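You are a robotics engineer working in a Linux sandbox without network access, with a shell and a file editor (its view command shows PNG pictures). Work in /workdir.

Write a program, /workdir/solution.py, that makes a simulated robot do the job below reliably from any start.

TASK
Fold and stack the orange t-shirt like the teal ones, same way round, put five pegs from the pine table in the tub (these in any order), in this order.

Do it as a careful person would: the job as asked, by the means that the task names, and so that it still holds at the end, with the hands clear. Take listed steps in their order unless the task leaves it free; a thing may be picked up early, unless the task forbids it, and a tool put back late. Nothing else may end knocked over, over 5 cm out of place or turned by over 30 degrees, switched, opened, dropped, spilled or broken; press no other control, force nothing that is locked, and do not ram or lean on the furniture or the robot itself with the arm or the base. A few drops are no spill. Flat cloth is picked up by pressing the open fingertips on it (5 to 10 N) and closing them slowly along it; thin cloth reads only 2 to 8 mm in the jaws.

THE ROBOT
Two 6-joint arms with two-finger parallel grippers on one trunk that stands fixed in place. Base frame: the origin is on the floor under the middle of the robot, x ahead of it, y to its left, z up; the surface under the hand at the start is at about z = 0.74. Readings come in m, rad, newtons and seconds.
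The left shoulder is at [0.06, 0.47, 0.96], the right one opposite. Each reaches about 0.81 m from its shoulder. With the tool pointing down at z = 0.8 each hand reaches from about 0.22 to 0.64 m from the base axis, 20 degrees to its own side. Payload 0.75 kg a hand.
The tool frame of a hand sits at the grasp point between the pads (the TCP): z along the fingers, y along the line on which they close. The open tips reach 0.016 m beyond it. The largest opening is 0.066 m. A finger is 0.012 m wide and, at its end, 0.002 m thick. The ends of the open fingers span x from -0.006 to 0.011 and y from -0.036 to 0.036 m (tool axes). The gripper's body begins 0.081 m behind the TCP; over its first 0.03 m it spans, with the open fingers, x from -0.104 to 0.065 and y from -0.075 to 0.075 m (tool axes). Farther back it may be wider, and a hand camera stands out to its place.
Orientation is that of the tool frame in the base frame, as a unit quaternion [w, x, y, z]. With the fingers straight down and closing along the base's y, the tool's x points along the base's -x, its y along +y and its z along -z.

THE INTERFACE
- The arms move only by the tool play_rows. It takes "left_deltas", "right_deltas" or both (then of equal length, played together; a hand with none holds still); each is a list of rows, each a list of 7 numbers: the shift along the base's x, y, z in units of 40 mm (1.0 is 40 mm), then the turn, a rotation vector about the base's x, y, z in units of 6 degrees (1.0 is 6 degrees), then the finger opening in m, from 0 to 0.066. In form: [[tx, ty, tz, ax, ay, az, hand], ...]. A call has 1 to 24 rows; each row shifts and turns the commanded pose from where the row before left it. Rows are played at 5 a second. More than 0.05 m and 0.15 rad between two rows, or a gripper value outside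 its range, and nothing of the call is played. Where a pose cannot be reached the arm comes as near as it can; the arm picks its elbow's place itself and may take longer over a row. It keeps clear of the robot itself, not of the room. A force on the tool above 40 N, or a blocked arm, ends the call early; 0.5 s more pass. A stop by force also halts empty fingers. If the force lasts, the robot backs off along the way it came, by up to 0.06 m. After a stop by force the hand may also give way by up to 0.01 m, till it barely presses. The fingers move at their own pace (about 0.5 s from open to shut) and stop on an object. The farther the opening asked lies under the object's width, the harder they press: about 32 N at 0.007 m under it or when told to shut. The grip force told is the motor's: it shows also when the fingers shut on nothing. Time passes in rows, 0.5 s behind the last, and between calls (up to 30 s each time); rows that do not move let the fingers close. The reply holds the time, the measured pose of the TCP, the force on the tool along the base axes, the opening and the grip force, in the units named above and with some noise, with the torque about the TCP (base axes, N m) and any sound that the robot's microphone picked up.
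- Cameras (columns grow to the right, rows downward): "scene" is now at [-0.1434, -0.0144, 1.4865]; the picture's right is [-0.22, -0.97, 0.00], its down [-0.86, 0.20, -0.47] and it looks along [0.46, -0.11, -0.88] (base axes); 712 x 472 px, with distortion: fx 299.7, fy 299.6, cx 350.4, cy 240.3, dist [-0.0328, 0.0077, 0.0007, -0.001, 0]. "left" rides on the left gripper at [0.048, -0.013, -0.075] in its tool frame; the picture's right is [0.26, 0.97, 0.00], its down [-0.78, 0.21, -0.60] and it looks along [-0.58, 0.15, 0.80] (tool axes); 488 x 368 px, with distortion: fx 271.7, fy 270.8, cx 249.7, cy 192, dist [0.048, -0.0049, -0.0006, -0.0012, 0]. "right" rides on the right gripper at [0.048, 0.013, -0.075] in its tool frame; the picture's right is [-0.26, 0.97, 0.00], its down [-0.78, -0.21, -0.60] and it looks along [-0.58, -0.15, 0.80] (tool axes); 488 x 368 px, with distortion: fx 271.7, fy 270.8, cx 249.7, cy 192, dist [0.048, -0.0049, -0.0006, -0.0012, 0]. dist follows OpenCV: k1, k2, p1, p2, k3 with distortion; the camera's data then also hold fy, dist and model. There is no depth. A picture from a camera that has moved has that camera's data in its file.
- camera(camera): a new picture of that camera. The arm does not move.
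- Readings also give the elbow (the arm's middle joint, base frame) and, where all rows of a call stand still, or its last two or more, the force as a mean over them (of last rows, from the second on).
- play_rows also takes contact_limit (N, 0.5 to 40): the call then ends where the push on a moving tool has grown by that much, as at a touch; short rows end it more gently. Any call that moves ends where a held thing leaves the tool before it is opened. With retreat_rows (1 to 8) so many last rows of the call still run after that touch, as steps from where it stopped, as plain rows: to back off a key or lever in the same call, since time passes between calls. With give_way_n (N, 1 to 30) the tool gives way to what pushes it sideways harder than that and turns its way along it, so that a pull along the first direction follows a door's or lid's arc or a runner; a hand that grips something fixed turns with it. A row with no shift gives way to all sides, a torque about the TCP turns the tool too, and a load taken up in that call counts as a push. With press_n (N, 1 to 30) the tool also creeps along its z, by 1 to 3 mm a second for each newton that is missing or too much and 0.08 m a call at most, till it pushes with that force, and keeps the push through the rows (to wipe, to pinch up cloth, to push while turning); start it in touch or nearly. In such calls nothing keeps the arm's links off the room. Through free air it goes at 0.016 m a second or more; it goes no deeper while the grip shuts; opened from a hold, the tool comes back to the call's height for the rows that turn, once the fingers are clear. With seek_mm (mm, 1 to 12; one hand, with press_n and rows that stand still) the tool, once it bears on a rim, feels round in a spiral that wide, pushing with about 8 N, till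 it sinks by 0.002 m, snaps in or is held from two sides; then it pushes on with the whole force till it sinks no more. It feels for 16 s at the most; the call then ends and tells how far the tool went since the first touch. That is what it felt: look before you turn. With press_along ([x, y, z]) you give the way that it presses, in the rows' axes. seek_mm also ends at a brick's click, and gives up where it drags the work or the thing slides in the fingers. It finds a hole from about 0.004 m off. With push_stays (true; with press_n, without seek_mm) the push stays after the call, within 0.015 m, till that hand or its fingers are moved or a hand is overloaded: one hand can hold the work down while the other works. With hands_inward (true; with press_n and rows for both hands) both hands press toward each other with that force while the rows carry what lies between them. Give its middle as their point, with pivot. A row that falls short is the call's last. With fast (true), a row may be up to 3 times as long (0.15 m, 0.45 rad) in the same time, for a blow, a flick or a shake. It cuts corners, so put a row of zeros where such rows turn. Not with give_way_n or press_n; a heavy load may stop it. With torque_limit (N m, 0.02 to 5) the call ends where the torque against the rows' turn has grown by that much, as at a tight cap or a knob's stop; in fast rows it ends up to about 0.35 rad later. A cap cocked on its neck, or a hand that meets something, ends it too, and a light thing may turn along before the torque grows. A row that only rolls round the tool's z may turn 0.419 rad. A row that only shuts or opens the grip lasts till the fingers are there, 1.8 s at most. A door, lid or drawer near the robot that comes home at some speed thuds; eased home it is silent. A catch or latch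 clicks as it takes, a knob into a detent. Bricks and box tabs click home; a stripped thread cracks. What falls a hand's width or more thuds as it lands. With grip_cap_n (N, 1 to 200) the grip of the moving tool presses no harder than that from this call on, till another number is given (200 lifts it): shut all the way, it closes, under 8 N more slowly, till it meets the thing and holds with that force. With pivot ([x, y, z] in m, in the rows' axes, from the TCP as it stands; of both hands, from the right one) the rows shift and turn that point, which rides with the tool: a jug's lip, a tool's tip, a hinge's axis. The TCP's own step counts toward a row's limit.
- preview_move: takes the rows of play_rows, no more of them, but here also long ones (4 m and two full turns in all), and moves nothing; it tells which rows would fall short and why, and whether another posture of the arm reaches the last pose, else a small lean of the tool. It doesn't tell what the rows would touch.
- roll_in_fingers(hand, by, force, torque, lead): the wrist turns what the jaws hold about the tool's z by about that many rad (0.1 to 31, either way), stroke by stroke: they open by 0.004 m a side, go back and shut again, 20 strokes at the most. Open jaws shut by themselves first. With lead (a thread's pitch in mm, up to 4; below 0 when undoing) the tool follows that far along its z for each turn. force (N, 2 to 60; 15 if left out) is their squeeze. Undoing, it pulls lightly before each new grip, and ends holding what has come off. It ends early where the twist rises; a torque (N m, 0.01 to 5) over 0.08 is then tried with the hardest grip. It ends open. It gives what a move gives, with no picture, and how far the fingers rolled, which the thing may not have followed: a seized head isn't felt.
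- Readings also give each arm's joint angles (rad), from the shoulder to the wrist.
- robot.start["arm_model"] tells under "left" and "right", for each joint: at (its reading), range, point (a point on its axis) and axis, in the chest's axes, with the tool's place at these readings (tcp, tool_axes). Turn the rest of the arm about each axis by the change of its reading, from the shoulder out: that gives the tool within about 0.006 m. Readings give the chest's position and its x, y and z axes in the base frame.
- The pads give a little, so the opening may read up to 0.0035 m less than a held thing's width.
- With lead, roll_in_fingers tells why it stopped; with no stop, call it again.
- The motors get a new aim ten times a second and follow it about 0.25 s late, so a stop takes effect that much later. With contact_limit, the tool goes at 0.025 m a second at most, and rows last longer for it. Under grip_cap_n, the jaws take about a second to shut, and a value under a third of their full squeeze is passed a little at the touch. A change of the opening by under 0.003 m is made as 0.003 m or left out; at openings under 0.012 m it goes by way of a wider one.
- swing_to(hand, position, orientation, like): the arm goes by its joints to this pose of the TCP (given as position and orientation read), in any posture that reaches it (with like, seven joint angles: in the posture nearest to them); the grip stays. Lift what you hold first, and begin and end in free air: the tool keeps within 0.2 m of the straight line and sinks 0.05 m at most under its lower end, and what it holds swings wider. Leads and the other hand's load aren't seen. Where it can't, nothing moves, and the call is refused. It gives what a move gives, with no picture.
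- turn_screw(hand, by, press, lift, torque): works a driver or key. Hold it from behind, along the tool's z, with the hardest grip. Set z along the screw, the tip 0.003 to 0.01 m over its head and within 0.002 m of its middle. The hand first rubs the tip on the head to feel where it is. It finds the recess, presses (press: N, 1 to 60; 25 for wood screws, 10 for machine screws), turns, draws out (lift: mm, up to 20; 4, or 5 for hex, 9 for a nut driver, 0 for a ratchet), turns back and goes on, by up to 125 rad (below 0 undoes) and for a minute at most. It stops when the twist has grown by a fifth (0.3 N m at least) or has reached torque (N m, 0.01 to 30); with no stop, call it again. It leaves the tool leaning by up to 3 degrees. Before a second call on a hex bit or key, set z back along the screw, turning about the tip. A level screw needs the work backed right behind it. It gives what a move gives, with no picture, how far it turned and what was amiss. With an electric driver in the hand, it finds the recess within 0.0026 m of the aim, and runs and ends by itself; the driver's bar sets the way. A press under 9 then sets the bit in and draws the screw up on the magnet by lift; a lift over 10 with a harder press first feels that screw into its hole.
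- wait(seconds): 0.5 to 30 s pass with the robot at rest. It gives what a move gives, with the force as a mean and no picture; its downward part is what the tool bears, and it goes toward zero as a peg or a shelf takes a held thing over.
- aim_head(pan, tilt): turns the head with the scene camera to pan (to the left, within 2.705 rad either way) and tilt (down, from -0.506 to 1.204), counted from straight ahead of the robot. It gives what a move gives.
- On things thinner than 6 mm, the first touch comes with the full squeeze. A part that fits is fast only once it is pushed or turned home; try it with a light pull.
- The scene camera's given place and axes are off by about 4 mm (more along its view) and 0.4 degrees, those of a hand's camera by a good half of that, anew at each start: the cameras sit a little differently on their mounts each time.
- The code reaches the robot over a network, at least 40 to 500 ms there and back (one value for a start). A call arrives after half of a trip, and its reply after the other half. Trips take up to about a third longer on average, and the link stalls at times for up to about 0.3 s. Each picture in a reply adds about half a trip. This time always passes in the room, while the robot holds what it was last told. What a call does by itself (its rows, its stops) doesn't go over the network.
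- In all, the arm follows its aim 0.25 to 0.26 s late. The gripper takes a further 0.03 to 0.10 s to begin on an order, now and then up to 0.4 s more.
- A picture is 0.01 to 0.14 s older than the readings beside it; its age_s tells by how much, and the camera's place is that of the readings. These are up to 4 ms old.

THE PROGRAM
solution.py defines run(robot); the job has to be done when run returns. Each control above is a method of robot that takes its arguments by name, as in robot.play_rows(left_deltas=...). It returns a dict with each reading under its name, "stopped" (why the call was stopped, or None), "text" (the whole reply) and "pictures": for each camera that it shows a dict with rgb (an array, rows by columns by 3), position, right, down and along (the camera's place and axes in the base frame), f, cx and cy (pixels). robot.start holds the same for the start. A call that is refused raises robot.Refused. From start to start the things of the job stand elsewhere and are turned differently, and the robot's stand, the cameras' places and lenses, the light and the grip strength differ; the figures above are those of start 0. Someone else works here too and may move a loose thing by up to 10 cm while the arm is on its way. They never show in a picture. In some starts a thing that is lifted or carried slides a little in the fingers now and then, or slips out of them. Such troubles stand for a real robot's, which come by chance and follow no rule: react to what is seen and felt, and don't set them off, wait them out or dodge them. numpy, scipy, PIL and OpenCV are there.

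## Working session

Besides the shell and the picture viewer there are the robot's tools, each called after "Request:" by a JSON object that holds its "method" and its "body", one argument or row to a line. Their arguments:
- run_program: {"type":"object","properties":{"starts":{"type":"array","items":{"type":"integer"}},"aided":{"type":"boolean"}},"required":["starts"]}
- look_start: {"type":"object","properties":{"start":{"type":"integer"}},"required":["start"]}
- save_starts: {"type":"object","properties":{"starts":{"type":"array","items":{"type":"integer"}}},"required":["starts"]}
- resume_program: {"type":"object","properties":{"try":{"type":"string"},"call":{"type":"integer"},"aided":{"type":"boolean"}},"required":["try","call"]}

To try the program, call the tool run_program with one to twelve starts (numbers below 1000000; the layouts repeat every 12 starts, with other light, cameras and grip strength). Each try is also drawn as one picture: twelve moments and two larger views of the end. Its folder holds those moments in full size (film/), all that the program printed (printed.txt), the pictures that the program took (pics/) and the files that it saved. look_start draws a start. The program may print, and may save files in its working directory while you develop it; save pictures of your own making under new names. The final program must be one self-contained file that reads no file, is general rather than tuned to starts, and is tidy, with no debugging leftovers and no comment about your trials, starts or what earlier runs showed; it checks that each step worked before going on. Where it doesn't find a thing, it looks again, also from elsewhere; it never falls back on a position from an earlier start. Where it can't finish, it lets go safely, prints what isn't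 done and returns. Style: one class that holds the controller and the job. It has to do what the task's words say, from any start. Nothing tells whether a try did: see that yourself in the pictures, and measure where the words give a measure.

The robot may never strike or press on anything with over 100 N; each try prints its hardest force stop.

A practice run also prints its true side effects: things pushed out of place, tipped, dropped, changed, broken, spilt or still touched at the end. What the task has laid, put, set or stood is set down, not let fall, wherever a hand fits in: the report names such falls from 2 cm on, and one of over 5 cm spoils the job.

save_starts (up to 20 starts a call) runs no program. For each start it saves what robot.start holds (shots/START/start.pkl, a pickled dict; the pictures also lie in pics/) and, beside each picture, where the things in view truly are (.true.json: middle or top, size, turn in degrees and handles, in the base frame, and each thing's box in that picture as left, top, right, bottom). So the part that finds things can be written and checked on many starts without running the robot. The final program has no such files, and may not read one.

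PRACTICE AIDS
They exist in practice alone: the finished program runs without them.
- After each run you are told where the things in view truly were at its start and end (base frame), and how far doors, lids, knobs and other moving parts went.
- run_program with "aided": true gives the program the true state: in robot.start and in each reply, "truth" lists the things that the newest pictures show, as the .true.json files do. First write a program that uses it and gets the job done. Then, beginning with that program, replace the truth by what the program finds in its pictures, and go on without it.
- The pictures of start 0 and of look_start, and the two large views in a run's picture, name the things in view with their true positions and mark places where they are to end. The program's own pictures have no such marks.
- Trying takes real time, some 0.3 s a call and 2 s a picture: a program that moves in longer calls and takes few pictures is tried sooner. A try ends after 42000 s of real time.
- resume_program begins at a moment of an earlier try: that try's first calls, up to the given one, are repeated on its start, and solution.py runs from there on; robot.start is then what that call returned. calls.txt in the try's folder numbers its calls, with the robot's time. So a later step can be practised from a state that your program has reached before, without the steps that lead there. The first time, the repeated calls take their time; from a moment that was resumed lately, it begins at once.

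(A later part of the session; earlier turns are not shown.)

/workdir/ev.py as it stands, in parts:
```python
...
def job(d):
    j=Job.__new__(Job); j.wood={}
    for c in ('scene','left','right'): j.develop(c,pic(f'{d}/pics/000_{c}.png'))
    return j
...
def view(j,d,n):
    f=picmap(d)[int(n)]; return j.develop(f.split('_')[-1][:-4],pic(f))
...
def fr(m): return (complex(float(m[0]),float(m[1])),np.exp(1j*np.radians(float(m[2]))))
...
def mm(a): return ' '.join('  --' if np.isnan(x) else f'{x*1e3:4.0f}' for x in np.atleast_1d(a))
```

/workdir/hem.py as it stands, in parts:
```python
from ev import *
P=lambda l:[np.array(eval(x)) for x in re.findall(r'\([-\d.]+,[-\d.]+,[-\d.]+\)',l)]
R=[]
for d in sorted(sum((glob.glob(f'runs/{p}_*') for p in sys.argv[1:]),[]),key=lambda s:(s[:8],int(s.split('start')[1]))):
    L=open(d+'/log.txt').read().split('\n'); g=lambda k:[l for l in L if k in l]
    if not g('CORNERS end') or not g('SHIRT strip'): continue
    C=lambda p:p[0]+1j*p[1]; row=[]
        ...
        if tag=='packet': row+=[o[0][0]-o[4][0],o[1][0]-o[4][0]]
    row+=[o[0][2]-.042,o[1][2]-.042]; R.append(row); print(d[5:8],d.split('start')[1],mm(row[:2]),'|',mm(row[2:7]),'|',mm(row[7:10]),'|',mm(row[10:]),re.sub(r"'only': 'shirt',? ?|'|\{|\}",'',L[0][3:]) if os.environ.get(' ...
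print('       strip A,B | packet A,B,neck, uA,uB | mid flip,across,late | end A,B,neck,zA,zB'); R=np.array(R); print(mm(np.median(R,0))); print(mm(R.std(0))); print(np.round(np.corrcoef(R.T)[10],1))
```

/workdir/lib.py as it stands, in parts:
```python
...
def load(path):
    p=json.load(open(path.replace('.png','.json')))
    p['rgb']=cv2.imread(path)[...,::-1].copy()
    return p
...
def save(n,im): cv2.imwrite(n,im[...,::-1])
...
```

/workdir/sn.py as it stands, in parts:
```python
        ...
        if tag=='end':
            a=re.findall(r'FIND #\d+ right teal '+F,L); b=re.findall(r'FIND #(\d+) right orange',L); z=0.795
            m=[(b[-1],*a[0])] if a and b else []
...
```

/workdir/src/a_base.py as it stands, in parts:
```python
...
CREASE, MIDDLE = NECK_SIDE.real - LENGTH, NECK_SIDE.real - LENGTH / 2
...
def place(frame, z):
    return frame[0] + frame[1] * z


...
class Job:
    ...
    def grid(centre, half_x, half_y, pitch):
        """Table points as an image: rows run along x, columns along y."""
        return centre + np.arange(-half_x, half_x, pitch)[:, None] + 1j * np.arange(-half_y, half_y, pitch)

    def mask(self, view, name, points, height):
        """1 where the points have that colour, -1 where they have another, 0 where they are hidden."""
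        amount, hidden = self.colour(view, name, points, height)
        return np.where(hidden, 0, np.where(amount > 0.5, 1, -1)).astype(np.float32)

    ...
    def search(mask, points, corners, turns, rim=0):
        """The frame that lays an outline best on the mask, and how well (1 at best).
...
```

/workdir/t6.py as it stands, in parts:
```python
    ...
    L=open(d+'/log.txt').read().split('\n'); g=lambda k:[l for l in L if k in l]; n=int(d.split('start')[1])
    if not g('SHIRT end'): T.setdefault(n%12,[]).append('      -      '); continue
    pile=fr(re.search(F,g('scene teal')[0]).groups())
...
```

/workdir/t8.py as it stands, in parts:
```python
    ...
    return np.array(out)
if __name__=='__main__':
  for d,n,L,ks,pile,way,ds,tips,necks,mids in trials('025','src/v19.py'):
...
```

View /tmp/e.png

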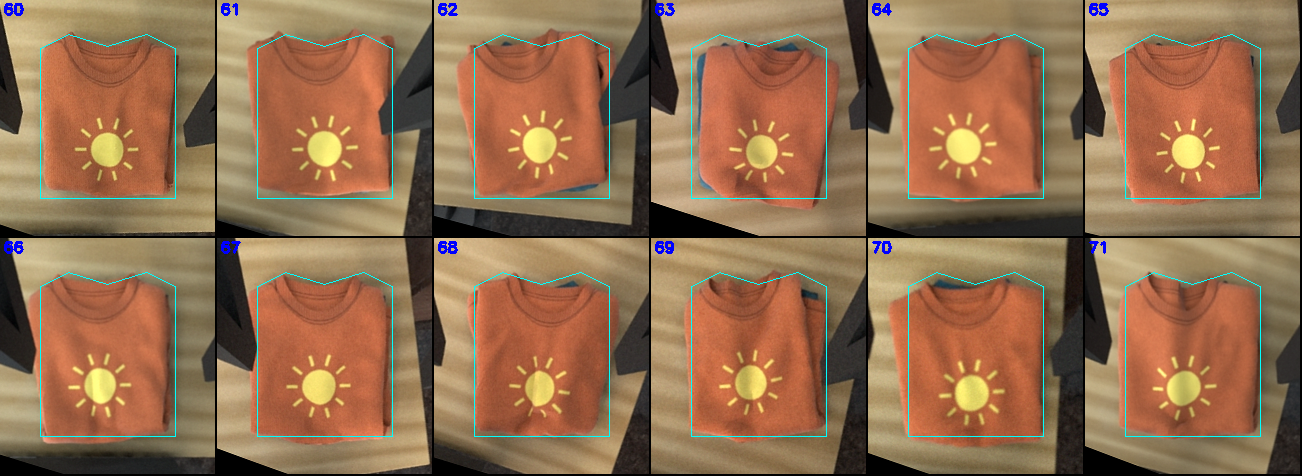

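```bash
cd /workdir && python3 - <<'E'
import json,glob
f=sorted(glob.glob('shots/64/pics/*scene*.true.json'))[0]
for t in json.load(open(f)) if isinstance(json.load(open(f)),list) else json.load(open(f)).get('things'):
    if 'shirt' in t['name']: print(t)
E
ls runs/028_start60 runs/028_start60/film; ls runs/028_start60/pics | tail -5; cat tub.py; cat lib.py | head -60; cat ev.py | head -40
```

```text
{'name': 'orange t-shirt', 'centre': [0.441, -0.065, 0.742], 'corners': [[0.228, -0.254, 0.742], [0.582, -0.304, 0.743], [0.529, 0.199, 0.743], [0.193, 0.077, 0.742]], 'top_z': 0.747, 'own_corners': [[0.228, -0.254, 0.742], [0.193, 0.077, 0.742], [0.529, 0.199, 0.743], [0.582, -0.304, 0.743]], 'lies_open': 1.0, 'neck': [0.643, -0.043, 0.742], 'box': [295, 243, 484, 380]}
{'name': 'folded teal t-shirt', 'centre': [0.336, -0.394, 0.771], 'size': [0.189, 0.229, 0.021], 'yaw': -93.0, 'tilt': 0, 'foot_top_z': [0.761, 0.782], 'box': [492, 290, 592, 380]}
runs/028_start60:
calls.txt
film
film.png
log.txt
pics
printed.txt
solution.py

runs/028_start60/film:
00_0s.png
01_30s.png
02_43s.png
03_70s.png
04_102s.png
05_114s.png
06_162s.png
07_182s.png
08_222s.png
09_290s.png
10_318s.png
11_343s.png
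224_left.png
231_left.json
231_left.png
239_scene.json
239_scene.png
from ev import *
for d in sorted(glob.glob(f'runs/{sys.argv[1]}_*'),key=lambda s:int(s.split('start')[1])):
    L=open(d+'/log.txt').read().split('\n'); out=[]; tb=None; last=None; r0=None
    for k,l in enumerate(L):
        if 'scene tub' in l:
            t=complex(l.split()[4]); o=unit(t-SHOULDER['left']); r0=r0 or abs(t-SHOULDER['left'])
            if last: out.append(last+f' mv{((t-tb)/o).real*1e3:.0f}'); last=None
            tb=t
        if 'PEEK' in l and 'white' in l: off=complex(*eval(l.split()[-1]))/o
        if l.startswith('set_peg') and L[k+1].startswith('set_peg') and L[k+2].startswith('park'):
            l=L[k-1]
            if 'tip' not in l: continue
            p=eval(re.search(r'tip=(\S+)',l)[1]); z=(complex(*p[:2])-tb)/o*1e3-off
            last=f"o{off.real:.0f} s{z.real:.0f} z{p[2]*1e3:.0f} L{re.search(r'L=(\d+)',l)[1]} F{eval(re.search(r'F=(\S+)',l)[1])[2]}"
    print(d.split('start')[1],f'{r0:.2f}',' | '.join(out))
import numpy as np, cv2, pickle, json
def project(p, P):
    P=np.asarray(P,float); d=P-np.asarray(p['position'])
    x=d@np.asarray(p['right']); y=d@np.asarray(p['down']); z=d@np.asarray(p['along'])
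    z=np.where(z>1e-3,z,np.nan)
    x=x/z;y=y/z
    k1,k2,p1,p2,k3=p['dist']; r=x*x+y*y
    s=1+k1*r+k2*r*r+k3*r**3
    u=x*s+2*p1*x*y+p2*(r+2*x*x); v=y*s+p1*(r+2*y*y)+2*p2*x*y
    return np.stack([p['f']*u+p['cx'],p['fy']*v+p['cy']],-1)
def ortho(p,z=0.742,x0=0.1,x1=0.9,y0=-0.8,y1=0.6,res=0.001):
    xs=np.arange(x1,x0,-res); ys=np.arange(y1,y0,-res)
    X,Y=np.meshgrid(xs,ys,indexing='ij')
    uv=np.nan_to_num(project(p,np.stack([X,Y,np.full_like(X,z)],-1)),nan=-10).astype(np.float32)
    return cv2.remap(p['rgb'],uv[...,0],uv[...,1],cv2.INTER_CUBIC)
def load(path):
    p=json.load(open(path.replace('.png','.json')))
    p['rgb']=cv2.imread(path)[...,::-1].copy()
    return p
def grid(im,x0=0.1,x1=0.9,y0=-0.8,y1=0.6,res=0.001,step=0.1):
    im=im.copy()
    for x in np.arange(np.ceil(x0/step)*step,x1,step):
        r=int(round((x1-x)/res)); cv2.line(im,(0,r),(12,r),(255,255,0),1); cv2.putText(im,f'{x:.2f}',(14,r+4),0,0.4,(255,255,0),1)
        for y in np.arange(np.ceil(y0/step)*step,y1,step):
            c=int(round((y1-y)/res)); cv2.drawMarker(im,(c,r),(255,255,255),cv2.MARKER_CROSS,5,1)
    for y in np.arange(np.ceil(y0/step)*step,y1,step):
        c=int(round((y1-y)/res)); cv2.putText(im,f'{y:.2f}',(c-15,12),0,0.4,(255,255,0),1)
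    return im
def save(n,im): cv2.imwrite(n,im[...,::-1])
def ortho_frame(p,o,u,z=0.742,u0=-0.05,u1=0.5,v0=-0.3,v1=0.3,res=0.001):
    u=np.asarray(u,float); v=np.array([-u[1],u[0]])
    U,V=np.meshgrid(np.arange(u1,u0,-res),np.arange(v1,v0,-res),indexing='ij')
    P=np.stack([o[0]+U*u[0]+V*v[0],o[1]+U*u[1]+V*v[1],np.full_like(U,z)],-1)
    uv=np.nan_to_num(project(p,P),nan=-10).astype(np.float32)
    return cv2.remap(p['rgb'],uv[...,0],uv[...,1],cv2.INTER_CUBIC)
def truth(i,name):
    for c in ('scene','right','left'):
        for t in json.load(open(f'shots/{i}/pics/000_{c}.true.json'))['things']:
            if t['name']==name: return t
import glob as _g
def picmap(d):
    calls=[int(l.split()[0]) for l in open(d+'/calls.txt') if l.split()[3:4]==['camera']]
    fs=sorted((f for f in _g.glob(d+'/pics/*.png') if '/000_' not in f),key=lambda f:int(f.split('/')[-1].split('_')[0]))
    off=0
    if len(calls)>len(fs):
        calls=calls[-len(fs):]; off=calls[0]
    return dict(zip([c-off for c in calls],fs))
import re,glob,pickle,os,sys
from lib import *
src=''.join(open(a).read() for a in sorted(glob.glob('/workdir/src/[a-d]_*.py'))); exec(src)
def job(d):
    j=Job.__new__(Job); j.wood={}
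    for c in ('scene','left','right'): j.develop(c,pic(f'{d}/pics/000_{c}.png'))
    return j
def pic(f):
    p=load(f); return {k:(np.array(v) if isinstance(v,list) else v) for k,v in p.items()}
def view(j,d,n):
    f=picmap(d)[int(n)]; return j.develop(f.split('_')[-1][:-4],pic(f))
F=r'\(([-\d.]+),([-\d.]+)\)@([-\d.]+)'
def fr(m): return (complex(float(m[0]),float(m[1])),np.exp(1j*np.radians(float(m[2]))))
def cz(z, k=3): return f'({z.real:.{k}f},{z.imag:.{k}f})'
def cf(f): return f'{cz(f[0])}@{np.degrees(np.angle(f[1])):.1f}'
def mm(a): return ' '.join('  --' if np.isnan(x) else f'{x*1e3:4.0f}' for x in np.atleast_1d(a))
```

```bash
cd /workdir && python3 tub.py 028; grep -nE "set_peg|store_peg|tub" runs/028_start60/log.txt | cut -c1-170
```

```text
60 0.72 o-2 s25 z31 L47 F7 mv0 | o-2 s5 z35 L35 F6 mv0 | o-2 s-18 z38 L29 F5 mv0 | o-2 s19 z34 L41 F6 mv0 | o-2 s-4 z35 L33 F6 mv0
61 0.69 o18 s24 z31 L47 F7 mv5 | o18 s1 z33 L41 F7 mv-4 | o17 s-16 z29 L32 F6 mv-1 | o17 s20 z43 L46 F11 mv3 | o17 s-4 z34 L37 F8 mv0
62 0.57 o-12 s20 z10 L13 F7 mv1 | o-11 s6 z22 L1 F16 mv0 | o-11 s-15 z24 L1 F15 mv-1 | o-12 s16 z28 L13 F9 mv-1 | o-12 s-3 z26 L2 F8 mv0
63 0.65 o-8 s22 z12 L25 F8 mv1 | o-8 s2 z13 L18 F8 mv-1 | o-8 s-13 z25 L14 F12 mv-0 | o-8 s17 z25 L23 F8 mv0 | o-8 s-0 z32 L18 F10 mv0
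64 0.67 o5 s19 z19 L36 F10 mv-14 | o4 s1 z13 L24 F10 mv-5 | o3 s-14 z18 L19 F7 mv-10 | o2 s14 z31 L25 F10 mv2 | o2 s-2 z32 L20 F11 mv0
65 0.52 o-2 s17 z14 L13 F14 mv0 | o-2 s-1 z13 L1 F5 mv0 | o-2 s-11 z26 L1 F13 mv0 | o-2 s13 z30 L14 F12 mv0 | o-3 s-5 z30 L1 F15 mv-1
66 0.71 o-7 s26 z28 L47 F4 mv0 | o-7 s3 z25 L37 F5 mv-3 | o-7 s-16 z30 L31 F6 mv-4 | o-6 s20 z30 L41 F5 mv0 | o-6 s-3 z31 L34 F8 mv0
67 0.70 o-16 s22 z14 L38 F6 mv-4 | o-16 s3 z20 L30 F8 mv-11 | o-16 s-18 z28 L20 F5 mv-6 | o-16 s20 z33 L30 F9 mv-1 | o-15 s-1 z32 L23 F8 mv0
68 0.67 o-23 s22 z15 L26 F8 mv1 | o-23 s3 z13 L20 F7 mv-1 | o-22 s-18 z17 L15 F7 mv-9 | o-23 s18 z31 L23 F10 mv0 | o-23 s-4 z26 L17 F10 mv-1
69 0.43 o2 s24 z16 L12 F5 mv1 | o2 s2 z15 L2 F6 mv0 | o2 s-12 z22 L2 F5 mv-0 | o2 s12 z24 L12 F6 mv0 | o3 s-2 z31 L1 F15 mv0
70 0.71 o-1 s23 z23 L48 F8 mv3 | o-1 s0 z30 L42 F5 mv-2 | o-2 s-18 z28 L34 F5 mv-3 | o-2 s21 z35 L48 F7 mv6 | o-4 s0 z39 L41 F4 mv9
71 0.70 o-20 s21 z9 L37 F6 mv-6 | o-20 s-1 z13 L28 F7 mv-12 | o-21 s-17 z25 L20 F7 mv-8 | o-21 s17 z26 L27 F9 mv0 | o-21 s-5 z28 L21 F7 mv0
158:   NOTE #111 scene tub 0.747+0.268j 0.77 0.94
167:store_peg #120 t=212/1941 l tip=[0.71,0.224,0.094] lag=[4,-5,11] L=33 F=[-31,11,-1] o=14.9 g=33 
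169:   NOTE #121 tub (-2-1j) 13 17
170:set_peg   #122 t=214/1943 l tip=[0.769,0.263,0.061] lag=[3,-4,4] L=47 F=[-2,-1,4] o=14.9 g=33 
171:set_peg   #123 t=215/1944 l tip=[0.769,0.26,0.042] lag=[5,-3,8] L=47 F=[-32,9,6] o=14.9 g=33 
172:set_peg   #124 t=216/1945 l tip=[0.769,0.26,0.031] lag=[5,-2,8] L=47 F=[-31,8,7] o=14.9 g=33 
173:set_peg   #125 t=218/1946 l tip=[0.771,0.261,0.031] lag=[3,-3,7] L=47 F=[-19,6,5] o=22.8 g=0 
174:set_peg   #126 t=219/1947 l tip=[0.778,0.259,0.1] lag=[4,-4,24] L=45 F=[0,0,-9] o=22.8 g=0 
176:   NOTE #129 scene tub 0.747+0.268j 0.65 0.97
184:   NOTE #141 scene tub 0.719+0.242j 0.66 0.94
193:store_peg #150 t=254/1974 l tip=[0.686,0.197,0.088] lag=[2,-5,17] L=31 F=[-31,14,2] o=14.5 g=33 
195:   NOTE #151 tub (-3-1j) 11 17
196:set_peg   #152 t=255/1976 l tip=[0.718,0.245,0.042] lag=[5,-6,23] L=35 F=[7,-2,6] o=14.5 g=33 
197:set_peg   #153 t=256/1977 l tip=[0.72,0.239,0.053] lag=[5,-2,20] L=35 F=[-30,10,3] o=14.5 g=33 
198:set_peg   #154 t=257/1978 l tip=[0.722,0.243,0.035] lag=[4,-4,21] L=35 F=[3,-1,6] o=14.5 g=34 
199:set_peg   #155 t=259/1979 l tip=[0.72,0.244,0.033] lag=[5,-5,22] L=34 F=[-22,8,0] o=22.4 g=0 
200:set_peg   #156 t=261/1980 l tip=[0.729,0.242,0.11] lag=[4,-6,31] L=34 F=[-4,2,-9] o=22.4 g=0 
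202:   NOTE #158 scene tub 0.719+0.242j 0.59 0.94
211:store_peg #167 t=279/1994 l tip=[0.686,0.198,0.089] lag=[2,-6,16] L=31 F=[-27,12,2] o=16.5 g=33 
213:   NOTE #168 tub (-2-1j) 9 17
214:set_peg   #169 t=281/1997 l tip=[0.699,0.249,0.045] lag=[6,-5,20] L=29 F=[6,-4,4] o=16.5 g=34 
215:set_peg   #170 t=282/1997 l tip=[0.704,0.245,0.059] lag=[4,-4,17] L=29 F=[-31,12,2] o=16.5 g=33 
216:set_peg   #171 t=283/1998 l tip=[0.7,0.246,0.038] lag=[7,-5,20] L=29 F=[7,-1,5] o=16.5 g=33 
217:set_peg   #172 t=284/1999 l tip=[0.699,0.245,0.036] lag=[8,-4,23] L=29 F=[-11,5,4] o=24.4 g=0 
218:set_peg   #173 t=286/2000 l tip=[0.709,0.242,0.112] lag=[6,-3,31] L=28 F=[-12,5,-7] o=24.4 g=0 
220:   NOTE #175 scene tub 0.719+0.242j 0.56 0.92
229:store_peg #184 t=306/2016 l tip=[0.688,0.195,0.09] lag=[0,-3,15] L=31 F=[-26,11,2] o=14.2 g=33 
231:   NOTE #185 tub (-3-1j) 15 16
232:set_peg   #186 t=308/2018 l tip=[0.732,0.242,0.04] lag=[6,-6,25] L=40 F=[-4,0,4] o=14.2 g=33 
233:set_peg   #187 t=309/2019 l tip=[0.738,0.235,0.057] lag=[3,-2,19] L=41 F=[-32,12,4] o=14.2 g=33 
234:set_peg   #188 t=310/2020 l tip=[0.735,0.239,0.034] lag=[5,-4,21] L=41 F=[8,-3,6] o=14.2 g=33 
235:set_peg   #189 t=311/2021 l tip=[0.735,0.239,0.034] lag=[4,-4,21] L=41 F=[10,-3,1] o=22.1 g=0 
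236:set_peg   #190 t=313/2022 l tip=[0.742,0.238,0.111] lag=[5,-5,29] L=41 F=[-7,2,-9] o=22.1 g=0 
238:   NOTE #192 scene tub 0.719+0.242j 0.55 0.94
247:store_peg #201 t=331/2036 l tip=[0.687,0.197,0.088] lag=[1,-4,17] L=31 F=[-28,14,3] o=17.5 g=33 
249:   NOTE #202 tub (-3-1j) 10 17
250:set_peg   #203 t=333/2038 l tip=[0.71,0.248,0.044] lag=[7,-6,21] L=32 F=[8,-4,5] o=17.5 g=33 
251:set_peg   #204 t=334/2039 l tip=[0.715,0.241,0.055] lag=[5,-2,17] L=33 F=[-32,11,3] o=17.5 g=33 
252:set_peg   #205 t=335/2040 l tip=[0.712,0.242,0.035] lag=[7,-2,18] L=33 F=[10,-4,6] o=17.5 g=33 
253:set_peg   #206 t=337/2042 l tip=[0.711,0.243,0.034] lag=[9,-3,20] L=32 F=[-25,8,0] o=25.4 g=0 
254:set_peg   #207 t=339/2043 l tip=[0.723,0.241,0.11] lag=[4,-4,29] L=32 F=[-7,3,-8] o=25.4 g=0 
256:   NOTE #209 scene tub 0.719+0.242j 0.54 0.94
```

```bash
cd /workdir && sed -n 174,192p runs/028_start60/log.txt | cut -c1-220; sed -n 128,143p runs/028_start60/calls.txt | cut -c1-250
```

```text
set_peg   #126 t=219/1947 l tip=[0.778,0.259,0.1] lag=[4,-4,24] L=45 F=[0,0,-9] o=22.8 g=0 
park      #127 t=220/1948 l tip=[0.773,0.262,0.114] lag=[0,0,8] L=46 F=[-37,11,0] o=62.7 g=0 stopped in row 2 (left hand): the force on the tool passed its limit at 40 N (the readings are from after the stop); the comman
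   NOTE #129 scene tub 0.747+0.268j 0.65 0.97
take_peg  #133 t=228/1954 l tip=[0.709,0.139,0.064] lag=[-422,103,130] L=40 F=[-34,13,3] o=65.7 g=0 
   !! left hand out of reach, approached as far as the arm can: row 1 (row 1: joint 2 at its end (1 is at the shoulder); short by 0.034 m and 0.122 rad)
take_peg  #137 t=232/1957 l tip=[0.63,0.048,0.031] lag=[-350,9,64] L=41 F=[20,-9,5] o=65.3 g=0 
   !! left hand out of reach, approached as far as the arm can: row 1 (row 1: joint 2 at its end (1 is at the shoulder); short by 0.03 m and 0.087 rad)
   NOTE #138 peg 0 []
park      #139 t=236/1960 l tip=[0.609,0.475,0.203] lag=[-349,5,77] L=40 F=[-2,1,-10] o=65.7 g=0 
   SWING left [-3. -0.  4.] [-0.045, -0.504, 0.0, 2.14, -0.003, 1.52, -0.051] None
   NOTE #141 scene tub 0.719+0.242j 0.66 0.94
take_peg  #142 t=242/1964 l tip=[0.238,0.011,0.109] lag=[3,-3,11] L=4 F=[-8,21,-1] o=65.7 g=0 
take_peg  #143 t=244/1965 l tip=[0.237,0.013,0.037] lag=[4,-6,13] L=4 F=[2,-5,5] o=65.7 g=0 
   NOTE #144 peg 2 (-4-2j)
take_peg  #145 t=245/1966 l tip=[0.233,0.013,0.015] lag=[4,-8,13] L=6 F=[1,-5,5] o=47.9 g=0 
take_peg  #146 t=246/1967 l tip=[0.238,0.005,0.009] lag=[1,-3,10] L=5 F=[-8,18,6] o=47.9 g=0 
take_peg  #147 t=248/1968 l tip=[0.239,0.002,0.009] lag=[0,0,8] L=5 F=[-5,10,7] o=14.5 g=34 
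take_peg  #148 t=248/1969 l tip=[0.239,0.002,0.009] lag=[0,0,8] L=5 F=[-5,11,6] o=14.5 g=33 
take_peg  #149 t=250/1970 l tip=[0.237,0.006,0.073] lag=[2,-4,17] L=6 F=[0,3,-9] o=14.5 g=32 
128 221.6 s swing_to
129 221.9 s camera
130 224.0 s play_rows
131 225.1 s play_rows
132 226.8 s play_rows
133 227.8 s play_rows
134 229.0 s play_rows
135 230.6 s play_rows
136 231.5 s play_rows
137 232.4 s play_rows
138 232.7 s camera
139 236.2 s play_rows
140 238.3 s swing_to
141 238.5 s camera
142 242.3 s play_rows
143 243.6 s play_rows
```

View /workdir/runs/028_start60/film.png

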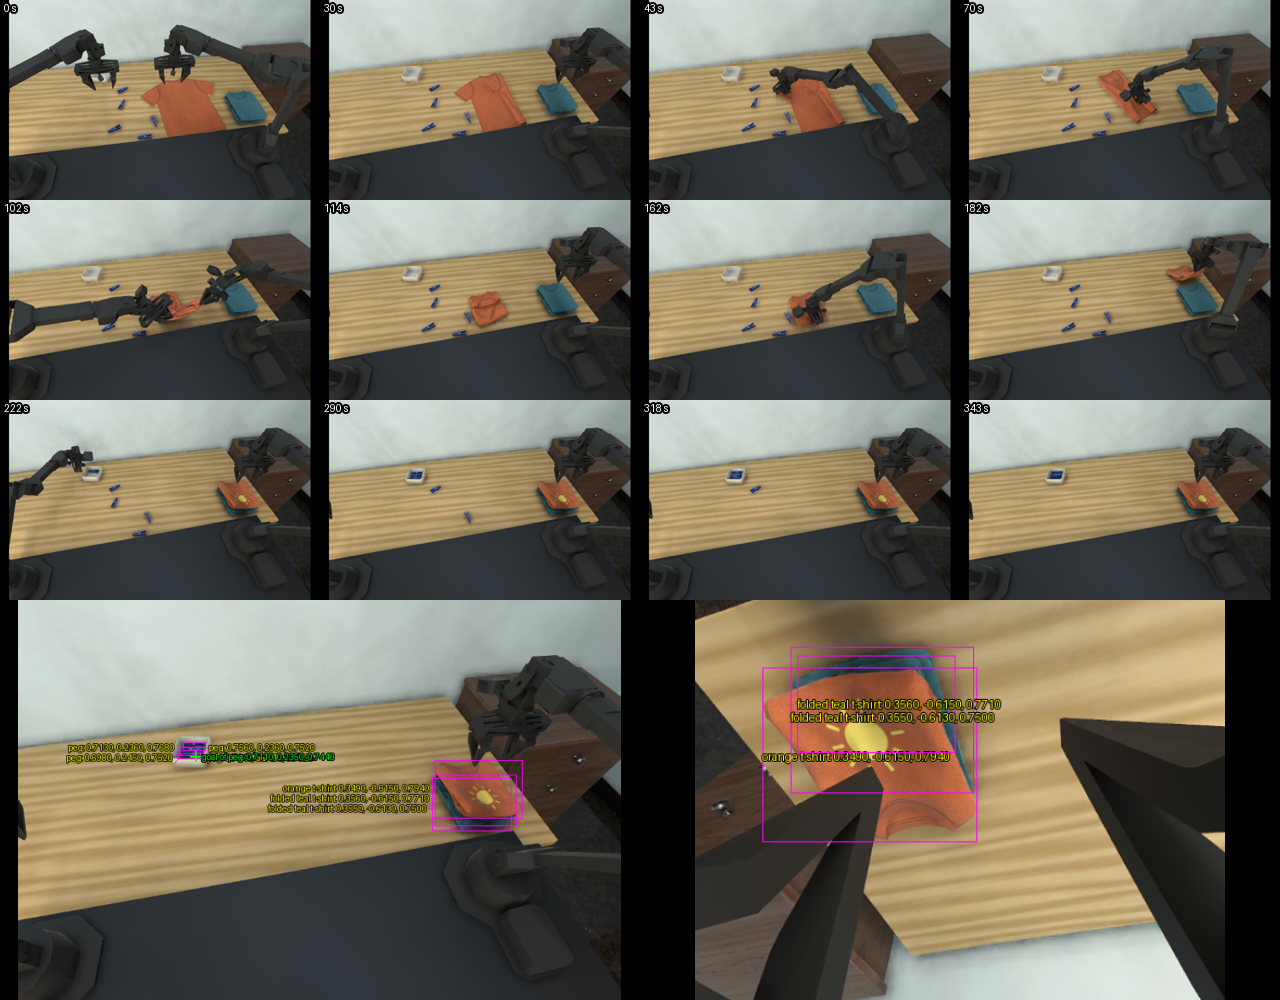

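```bash
cd /workdir && cat > q.py <<'E'
# q.py prefixes : silhouette measures of the final shirt from the hand camera's top view
from ev import *
P3=lambda l:[np.array(eval(x)) for x in re.findall(r'\([-\d.]+,[-\d.]+,[-\d.]+\)',l)]
def measure(d):
    T=open(d+'/log.txt').read(); L=T.split('\n'); g=lambda k:[l for l in L if k in l]
    a=re.findall(r'FIND #\d+ right teal '+F,T); b=re.findall(r'FIND #(\d+) right orange',T)
    if not g('CORNERS end'): return None
    j=job(d); v=view(j,d,b[-1]); f=fr(a[0]); G=j.grid(MIDDLE+0j,0.17,0.16,0.001)
    m=j.mask(v,'orange',place(f,G),0.056); o=cv2.morphologyEx((m>0).astype(np.uint8),cv2.MORPH_OPEN,np.ones((4,4)))
    c=max(cv2.findContours(o,cv2.RETR_EXTERNAL,cv2.CHAIN_APPROX_NONE)[0],key=cv2.contourArea); o[:]=0; cv2.drawContours(o,[c],-1,1,-1)
    h=np.zeros_like(o); cv2.drawContours(h,[cv2.convexHull(c)],-1,1,-1); o|=h&cv2.dilate((m==0).astype(np.uint8),np.ones((5,5)))
    z=G[o>0]-MIDDLE
    pl=max(g('PILE'),key=lambda l:P3(l)[0][2]); p=P3(pl)[0]; turn=np.exp(-1j*np.radians(float(pl.split()[-1])))
    z=(z-(p[0]-MIDDLE+1j*p[1]))*turn
    an=np.radians(np.arange(-20,20,.5)); ar=[np.ptp((z*np.exp(-1j*t)).real)*np.ptp((z*np.exp(-1j*t)).imag) for t in an]; t=an[np.argmin(ar)]; w=z*np.exp(-1j*t)
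    s=g('SHIRT end')[-1]; q=P3(s); neck=(q[4][0]-p[0]+1j*(q[4][1]-p[1]))*turn
    def edge(a,b):
        k=np.round(b*1e3).astype(int); k-=k.min(); e=np.full(k.max()+1,-1.); np.maximum.at(e,k,a); return e.max()-np.median(e[len(e)//10:-len(e)//10])
    return [np.ptp(w.real),np.ptp(w.imag),len(z)*1e-6/min(ar)/10,np.degrees(t)/1e3,-z.real.min()-.1145,z.real.max()-.1145,-z.imag.min()-.0945,z.imag.max()-.0945,
            edge(-w.real,w.imag),edge(w.real,w.imag),edge(-w.imag,w.real),edge(w.imag,w.real),neck.imag,neck.real-.0975,float(s.split('top ')[1].split()[0])-.042,min(x[2] for x in q[:5])-.042]
if __name__=='__main__':
  for p in sys.argv[1:]:
    R=[]
    for d in sorted(glob.glob(f'runs/{p}_*'),key=lambda s:int(s.split('start')[1])):
        r=measure(d)
        if r: R.append(r); print(p,d.split('start')[1],mm(r[:4]),'|',mm(r[4:8]),'|',mm(r[8:12]),'|',mm(r[12:]),re.sub(r"'only': 'shirt',? ?|'|\{|\}",'',open(d+'/log.txt').readline().split(' ',1)[1].strip()))
    for fn in (np.median,np.std): r=fn(R,axis=0); print('      ',mm(r[:4]),'|',mm(r[4:8]),'|',mm(r[8:12]),'|',mm(r[12:]))
  print('          L    W fill  rot | over: near far r l  | stick near far r l  | neck v,u top low')
E
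python3 q.py 025 027 028
```

```text
025 36  229  198   89   -1 |    5   -5  -16   26 |    4   11    4    7 |   -0   -3   42   -5 
025 37  232  205   92   -2 |   -2    7   18    2 |    1    7    1    3 |   -4   15   47    0 R: 0.08, straight: 0.22, reach: 0.68
025 38  251  197   86    6 |   29   -4   -5   14 |   11   11    5    2 |   49   -8   38    1 uh: (0.08, 0.1), hs: 0
025 39  227  188   92   -9 |   25  -16   32  -12 |    4    6    2    2 |  -28   -6   42  -15 R: 0.08, straight: 0.22, reach: 0.68, uh: (0.08, 0.1), hs: 0
025 40  225  196   89    0 |  -10    6   -7   14 |    6    8    2    9 |   13    5   41    1 
025 41  236  203   83    8 |   23  -11    5   10 |    4   10   15    4 |   18   11   43    1 R: 0.08, straight: 0.22, reach: 0.68
025 42  237  193   90   -0 |  -17   25  -10   15 |    2    7    2   11 |   21   22   51   -7 uh: (0.08, 0.1), hs: 0
025 43  225  200   89   -2 |    3   -5   -2   14 |    4   11    1    6 |    9   -0   41  -19 R: 0.08, straight: 0.22, reach: 0.68, uh: (0.08, 0.1), hs: 0
025 44  221  223   83  -10 |   10   -7   21    8 |    7    9    5   25 |  -13   -2   38   -7 
025 45  222  202   88    3 |   12  -16  -11   24 |    5    9    6    6 |   24    1   40    1 R: 0.08, straight: 0.22, reach: 0.68
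025 46  233  206   88    8 |   13   -1   -4   23 |    2    7    8    5 |   32   -1   42    1 uh: (0.08, 0.1), hs: 0
025 47  226  185   90    4 |   -3    2  -24   29 |    5    5    1    6 |   40   14   38    1 R: 0.08, straight: 0.22, reach: 0.68, uh: (0.08, 0.1), hs: 0
        228  199   89   -0 |    8   -4   -5   14 |    4    8    3    6 |   16    0   42    0
          8    9    3    6 |   14   11   16   11 |    2    2    4    6 |   21    9    4    7
027 48  226  207   86   -6 |   18  -17   17    3 |    2   12    3    8 |  -24   -1   56  -40 
027 49  230  212   87   -4 |    7   -3   26   -2 |    6    9    6    7 |  -13    5   48    1 hs: 0
027 50  225  198   89    4 |    4   -4  -12   19 |    4    9    6    3 |    4    6   39    4 
027 51  229  193   90   -7 |    2    6   10    3 |    4    8    4    5 |  -17    2   36    1 hs: 0
027 52  233  204   85   -4 |   -1    8    9    5 |    6   10    2   18 |   -7    7   50    1 
027 53  228  194   90    2 |   21  -20    3    2 |    5    9    2    4 |    8   -2   36    3 hs: 0
027 54  229  202   88    1 |   -1    0  -13   28 |    4   10    2   12 |    8   -2   36  -34 
027 55  224  198   90   -2 |    6   -9    0   10 |    4    9    1    6 |   11    1   44    1 hs: 0
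027 56  229  212   85   -2 |    7   -6    3   20 |    2   13    4   16 |   -5    0   41    1 
027 57  221  211   88    2 |    7  -12    8   15 |    4    8   10    3 |    9    7   40    1 hs: 0
027 58  233  207   89    2 |   -3    9   -1   18 |    3   10    5    6 |    9    4   43  -29 
027 59  227  199   91   -2 |   17  -18    9    2 |    4    6    3    8 |    7   -8   42    1 hs: 0
        228  203   89   -2 |    7   -5    5    7 |    4    9    4    6 |    5    2   42    1
          3    6    2    3 |    8   10   10    9 |    1    2    2    5 |   11    4    6   16
028 60  226  193   89   -4 |    4   -3   -5   10 |    5   11    1    5 |    1    5   39    2 
028 61  230  206   90    0 |    9   -8    7   10 |    4   10    4    4 |    6    6   39    5 hv: 0.009
028 62  224  224   86    8 |    2    0   12   19 |    3    7   15    3 |   28    3   34    4 
028 63  225  188   90   -8 |   11   -6   19  -11 |    2    5    3    5 |  -18   -4   41    7 hv: 0.009
028 64  233  196   90    1 |    9   -4   -1   10 |    6    9    2    2 |   30    6   38    1 
028 65  234  201   90    5 |   13   -4    1   22 |    5   10    3    6 |   21    4   43   -4 hv: 0.009
028 66  235  200   88    0 |    8   -2   -4   15 |    2    9    2    8 |   20    7   54    1 
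028 67  236  202   90   -2 |    8    0   -2   15 |    5   11    3    3 |   12    2   47  -26 hv: 0.009
028 68  223  212   84   -8 |   -2    2   16    4 |    3    8    7   21 |  -13   -1   42    1 
028 69  237  198   87    1 |   17   -8   -4   13 |    7   11    5    2 |   25    3   38    1 hv: 0.009
028 70  234  224   87    2 |   13   -7    0   34 |    3    6   10    8 |   16   -8   37    3 
028 71  230  196   91   -2 |    6   -4   -0   10 |    4   12    1    1 |   21   -3   38   10 hv: 0.009
        232  201   89    0 |    8   -4    0   11 |    4    9    3    4 |   18    3   39    1
          5   11    2    5 |    5    3    8   10 |    2    2    4    5 |   15    4    5    9
          L    W fill  rot | over: near far r l  | stick near far r l  | neck v,u top low
```

```bash
cd /workdir && python3 rep.py 028 top | cut -d'|' -f2 ; RES=0.0016 python3 sn.py /tmp/a.png 028 all strip,packet 8
```

```text
 hem-neck -103,-65 -89,52 neck 442,-5 corners 246,-93 437,-97 437,77 233,80
 hem-neck -91,-53 -71,82 neck 442,-8 corners 250,-92 431,-99 440,74 247,87
 hem-neck -105,-55 -99,87 neck 438,-4 corners 238,-92 423,-103 428,97 233,86
 hem-neck -111,-62 -76,74 neck 435,-1 corners 237,-98 420,-100 430,87 226,90
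 hem-neck -99,-42 -103,65 neck 450,-7 corners 251,-89 443,-96 441,82 244,94
 hem-neck -93,-62 -82,58 neck 444,-3 corners 254,-89 435,-102 434,87 230,87
 hem-neck -51,-40 -96,60 neck 446,-6 corners 240,-93 438,-105 432,94 233,85
 hem-neck -94,-63 -87,69 neck 438,-9 corners 237,-103 430,-100 431,82 220,88
 hem-neck -91,-64 -87,64 neck 431,-6 corners 229,-93 425,-98 417,93 223,86
 hem-neck -108,-70 -106,54 neck 452,-4 corners 252,-102 441,-106 446,74 239,86
 hem-neck -101,-67 -100,46 neck 434,-10 corners 236,-102 422,-111 423,92 225,86
 hem-neck -106,-64 -98,88 neck 440,-10 corners 238,-104 432,-102 425,98 235,96
```

View /tmp/a.png

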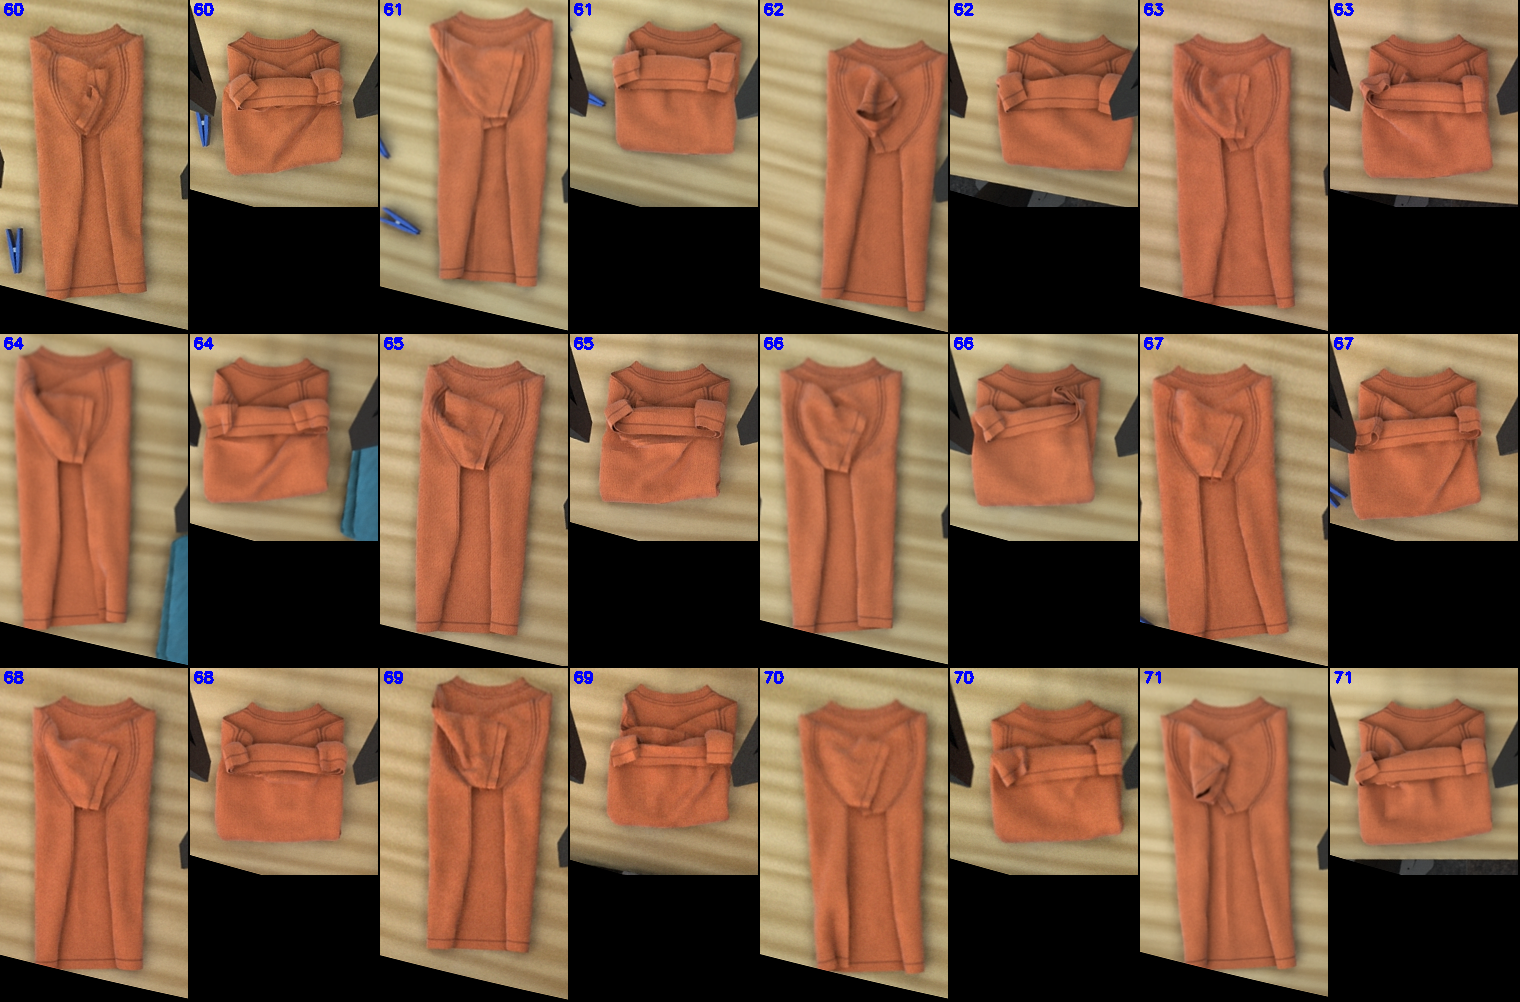

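```bash
cd /workdir && cat > st.py <<'E'
from q import *
R=[]
for p in sys.argv[1:]:
  for d in sorted(glob.glob(f'runs/{p}_*'),key=lambda s:int(s.split('start')[1])):
    T=open(d+'/log.txt').read(); L=T.split('\n'); g=lambda k:[l for l in L if k in l]
    if not g('CORNERS end'): continue
    tr=[float(x) for x in re.findall(r'trailing (\S+)',T)]; st=[float(x) for x in re.findall(r'steer (\S+)',T)]
    c=np.array(P3(g('CORNERS end')[-1])); c=c[np.argsort(c[:,0])]; pl=P3(max(g('PILE'),key=lambda l:P3(l)[0][2]))[0]
    o=P3(g('SHIRT end')[-1]); car=[P3(l) for l in g('SHIRT carry')]; hand=[P3(l)[1] for l in g('TEAL')]
    row=[float(re.search(r'route straight (\S+)',T)[1]),float(re.search(r'aside (\S+)',T)[1]),*[.124*np.radians(t) for t in tr[:2]],*st[:2]]
    for k in (2,3): row+=[hand[k][1]-pl[1],car[k][5][1]-pl[1],car[k][4][1]-pl[1],(car[k][0][1]+car[k][1][1])/2-pl[1]]
    row+=[c[:2,1].mean()-pl[1],o[5][1]-pl[1],c[2:,1].mean()-pl[1],o[4][1]-pl[1],(o[0][1]+o[1][1])/2-pl[1]]
    R.append(row); print(p,d.split('start')[1],mm(row[:2]),'|',mm(row[2:6]),'|',mm(row[6:10]),'|',mm(row[10:14]),'|',mm(row[14:]))
print('      straight aside | T1 T2 s1 s2 | hand mid neck hem @33 | @24 | end near mid far neck hem'); R=np.array(R); np.save('/tmp/st.npy',R)
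print(mm(np.median(R,0))); print(mm(R.std(0)))
E
python3 st.py 027 028; python3 - <<'E'
import numpy as np
R=np.load('/tmp/st.npy')*1e3
def reg(y,X,n):
    A=np.c_[X,np.ones(len(y))]; b=np.linalg.lstsq(A,y,rcond=None)[0]; print(n,np.round(b,2),'sd',y.std().round(1),'->',(y-A@b).std().round(1))
y=(R[:,16]+R[:,17])/2
reg(y,R[:,[2,3]],'T1,T2'); reg(y,R[:,[3]],'T2'); reg(y,R[:,[2]],'T1'); reg(y,R[:,[12]],'neck@24'); reg(y,R[:,[12,5]],'neck@24,s2'); reg(y,R[:,[11,12,5]],'mid,neck@24,s2');reg(y,R[:,[3,1]],'T2,aside');reg(y,R[:,[3,14]],'T2,near')
reg(R[:,12],R[:,[8,4]],'neck24 ~ neck33,s1'); reg(R[:,12],R[:,[3,4]],'neck24 ~ T2,s1'); reg(R[:,14],R[:,[1]],'near~aside')
E
```

```text
027 48  200   -7 |   -7   -4   15    4 |  -59  -21   57   29 |  -34  -24    1    2 |   -0   -1  -11  -21   25
027 49  210   -1 |  -28  -24   -6    6 |  -69  -26   52  -11 |  -27  -14   10  -14 |  -11   -9   -6   -9    1
027 50  180  -10 |  -26  -26   -3    0 |  -57  -10   78    0 |  -26  -14   24  -19 |   -5    1   11    7    1
027 51   60   -5 |  -52  -70  -29  -28 |  -10   49  156   88 |  -44  -14   51    1 |   -4  -10  -11  -15  -26
027 52  200   -4 |  -32  -29   -9    4 |  -53  -16   56   25 |  -14   -9    5    0 |   -8    1    1   -4   24
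027 53  180   -6 |  -24  -18   -1    9 |  -62  -16   79    4 |  -35  -16   36  -16 |   -4    0   11   10  -22
027 54  220   -7 |   -3   -2   19    2 |  -51  -18   52    3 |  -18  -11    7    1 |    2    9   16    8   22
027 55  170   -4 |  -30  -31   -8   -2 |  -54    3  100   33 |  -28   -2   53   10 |    8   11   14   13   14
027 56  220   -2 |    3   16   26   18 |  -58  -20   56   23 |  -42  -25    7   14 |    3    3   -0   -3   16
027 57  150   -6 |  -14   -2    8   18 |  -56   -1   58   19 |  -58  -23   19   -6 |   -4    1    9   12   12
027 58  190   -5 |  -34  -29  -12    8 |  -58  -18   68   14 |  -16   -5   25    3 |   -3    5   16   10   30
027 59  180   -5 |  -34  -30  -12    6 |  -51  -14   69   14 |  -18   -8   24   -8 |    4    4   12    9   -2
028 60  200   -3 |  -20  -20    2   -0 |  -61  -18   54   -8 |  -27  -17    4  -30 |   -4   -1   -3    3  -11
028 61  210   -5 |  -30  -22   -8   12 |  -61  -19   62  -27 |  -16   -7   28  -16 |   -7    2    2   10   -0
028 62  190   -5 |  -19  -15    4    5 |  -63  -15   80   12 |  -30  -14   43  -13 |   -9    4    5   32   10
028 63   60   -6 |  -47  -60  -24  -20 |   -9   49  157   85 |  -46  -11   64    4 |   -2   -8  -19  -16  -40
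028 64  200   -4 |   -4  -12   18  -11 |  -50  -22  -17  -36 |  -38  -32  -38  -58 |   -1    8    6   30   -1
028 65  190   -6 |  -13  -22    9  -14 |  -62  -16   70   25 |  -42  -22   15   -3 |   -7    9   23   22   34
028 66  220   -6 |   -8   -8   15   -0 |  -52  -16   61   26 |  -18   -8   16    5 |    6   10   21   22    7
028 67  170   -6 |  -30  -33   -7   -6 |  -52    0   49   13 |  -25   -5   24    0 |    9   14   19   14   26
028 68  220   -1 |  -36  -33  -14    4 |  -61  -26   36   -5 |   -3    2    4   -6 |    4    1   -9  -11   16
028 69  150   -7 |  -14   -6    8   13 |  -54    4   97   41 |  -55  -17   49   -5 |   -4    5   28   27  -12
028 70  190   -4 |  -27  -20   -5   11 |  -57  -18   74   14 |  -22  -11   36    4 |   -4    6   16   18   19
028 71  180   -6 |  -27  -20   -5   11 |  -54   -7   93   23 |  -25  -10   46  -16 |    6    6   11   23   -4
      straight aside | T1 T2 s1 s2 | hand mid neck hem @33 | @24 | end near mid far neck hem
 190   -5  -26  -21   -4    4  -56  -16   65   14  -27  -12   24   -4   -3    4   10   10    9
  41    2   13   18   13   11   14   19   34   28   13    8   22   15    6    6   12   15   18
T1,T2 [ 0.08  0.23 14.06] sd 12.6 -> 11.5
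T2 [ 0.28 13.46] sd 12.6 -> 11.6
T1 [ 0.36 15.54] sd 12.6 -> 11.7
neck@24 [0.03 6.69] sd 12.6 -> 12.6
neck@24,s2 [0.04 0.31 5.68] sd 12.6 -> 12.1
mid,neck@24,s2 [-0.12  0.06  0.32  3.67] sd 12.6 -> 12.1
T2,aside [ 0.28 -2.02  3.16] sd 12.6 -> 10.9
T2,near [ 0.28  0.22 13.74] sd 12.6 -> 11.5
neck24 ~ neck33,s1 [  0.55  -0.08 -15.85] sd 21.8 -> 9.7
neck24 ~ T2,s1 [ 0.38 -1.38 30.31] sd 21.8 -> 17.9
near~aside [-0.05 -1.82] sd 5.5 -> 5.5
```

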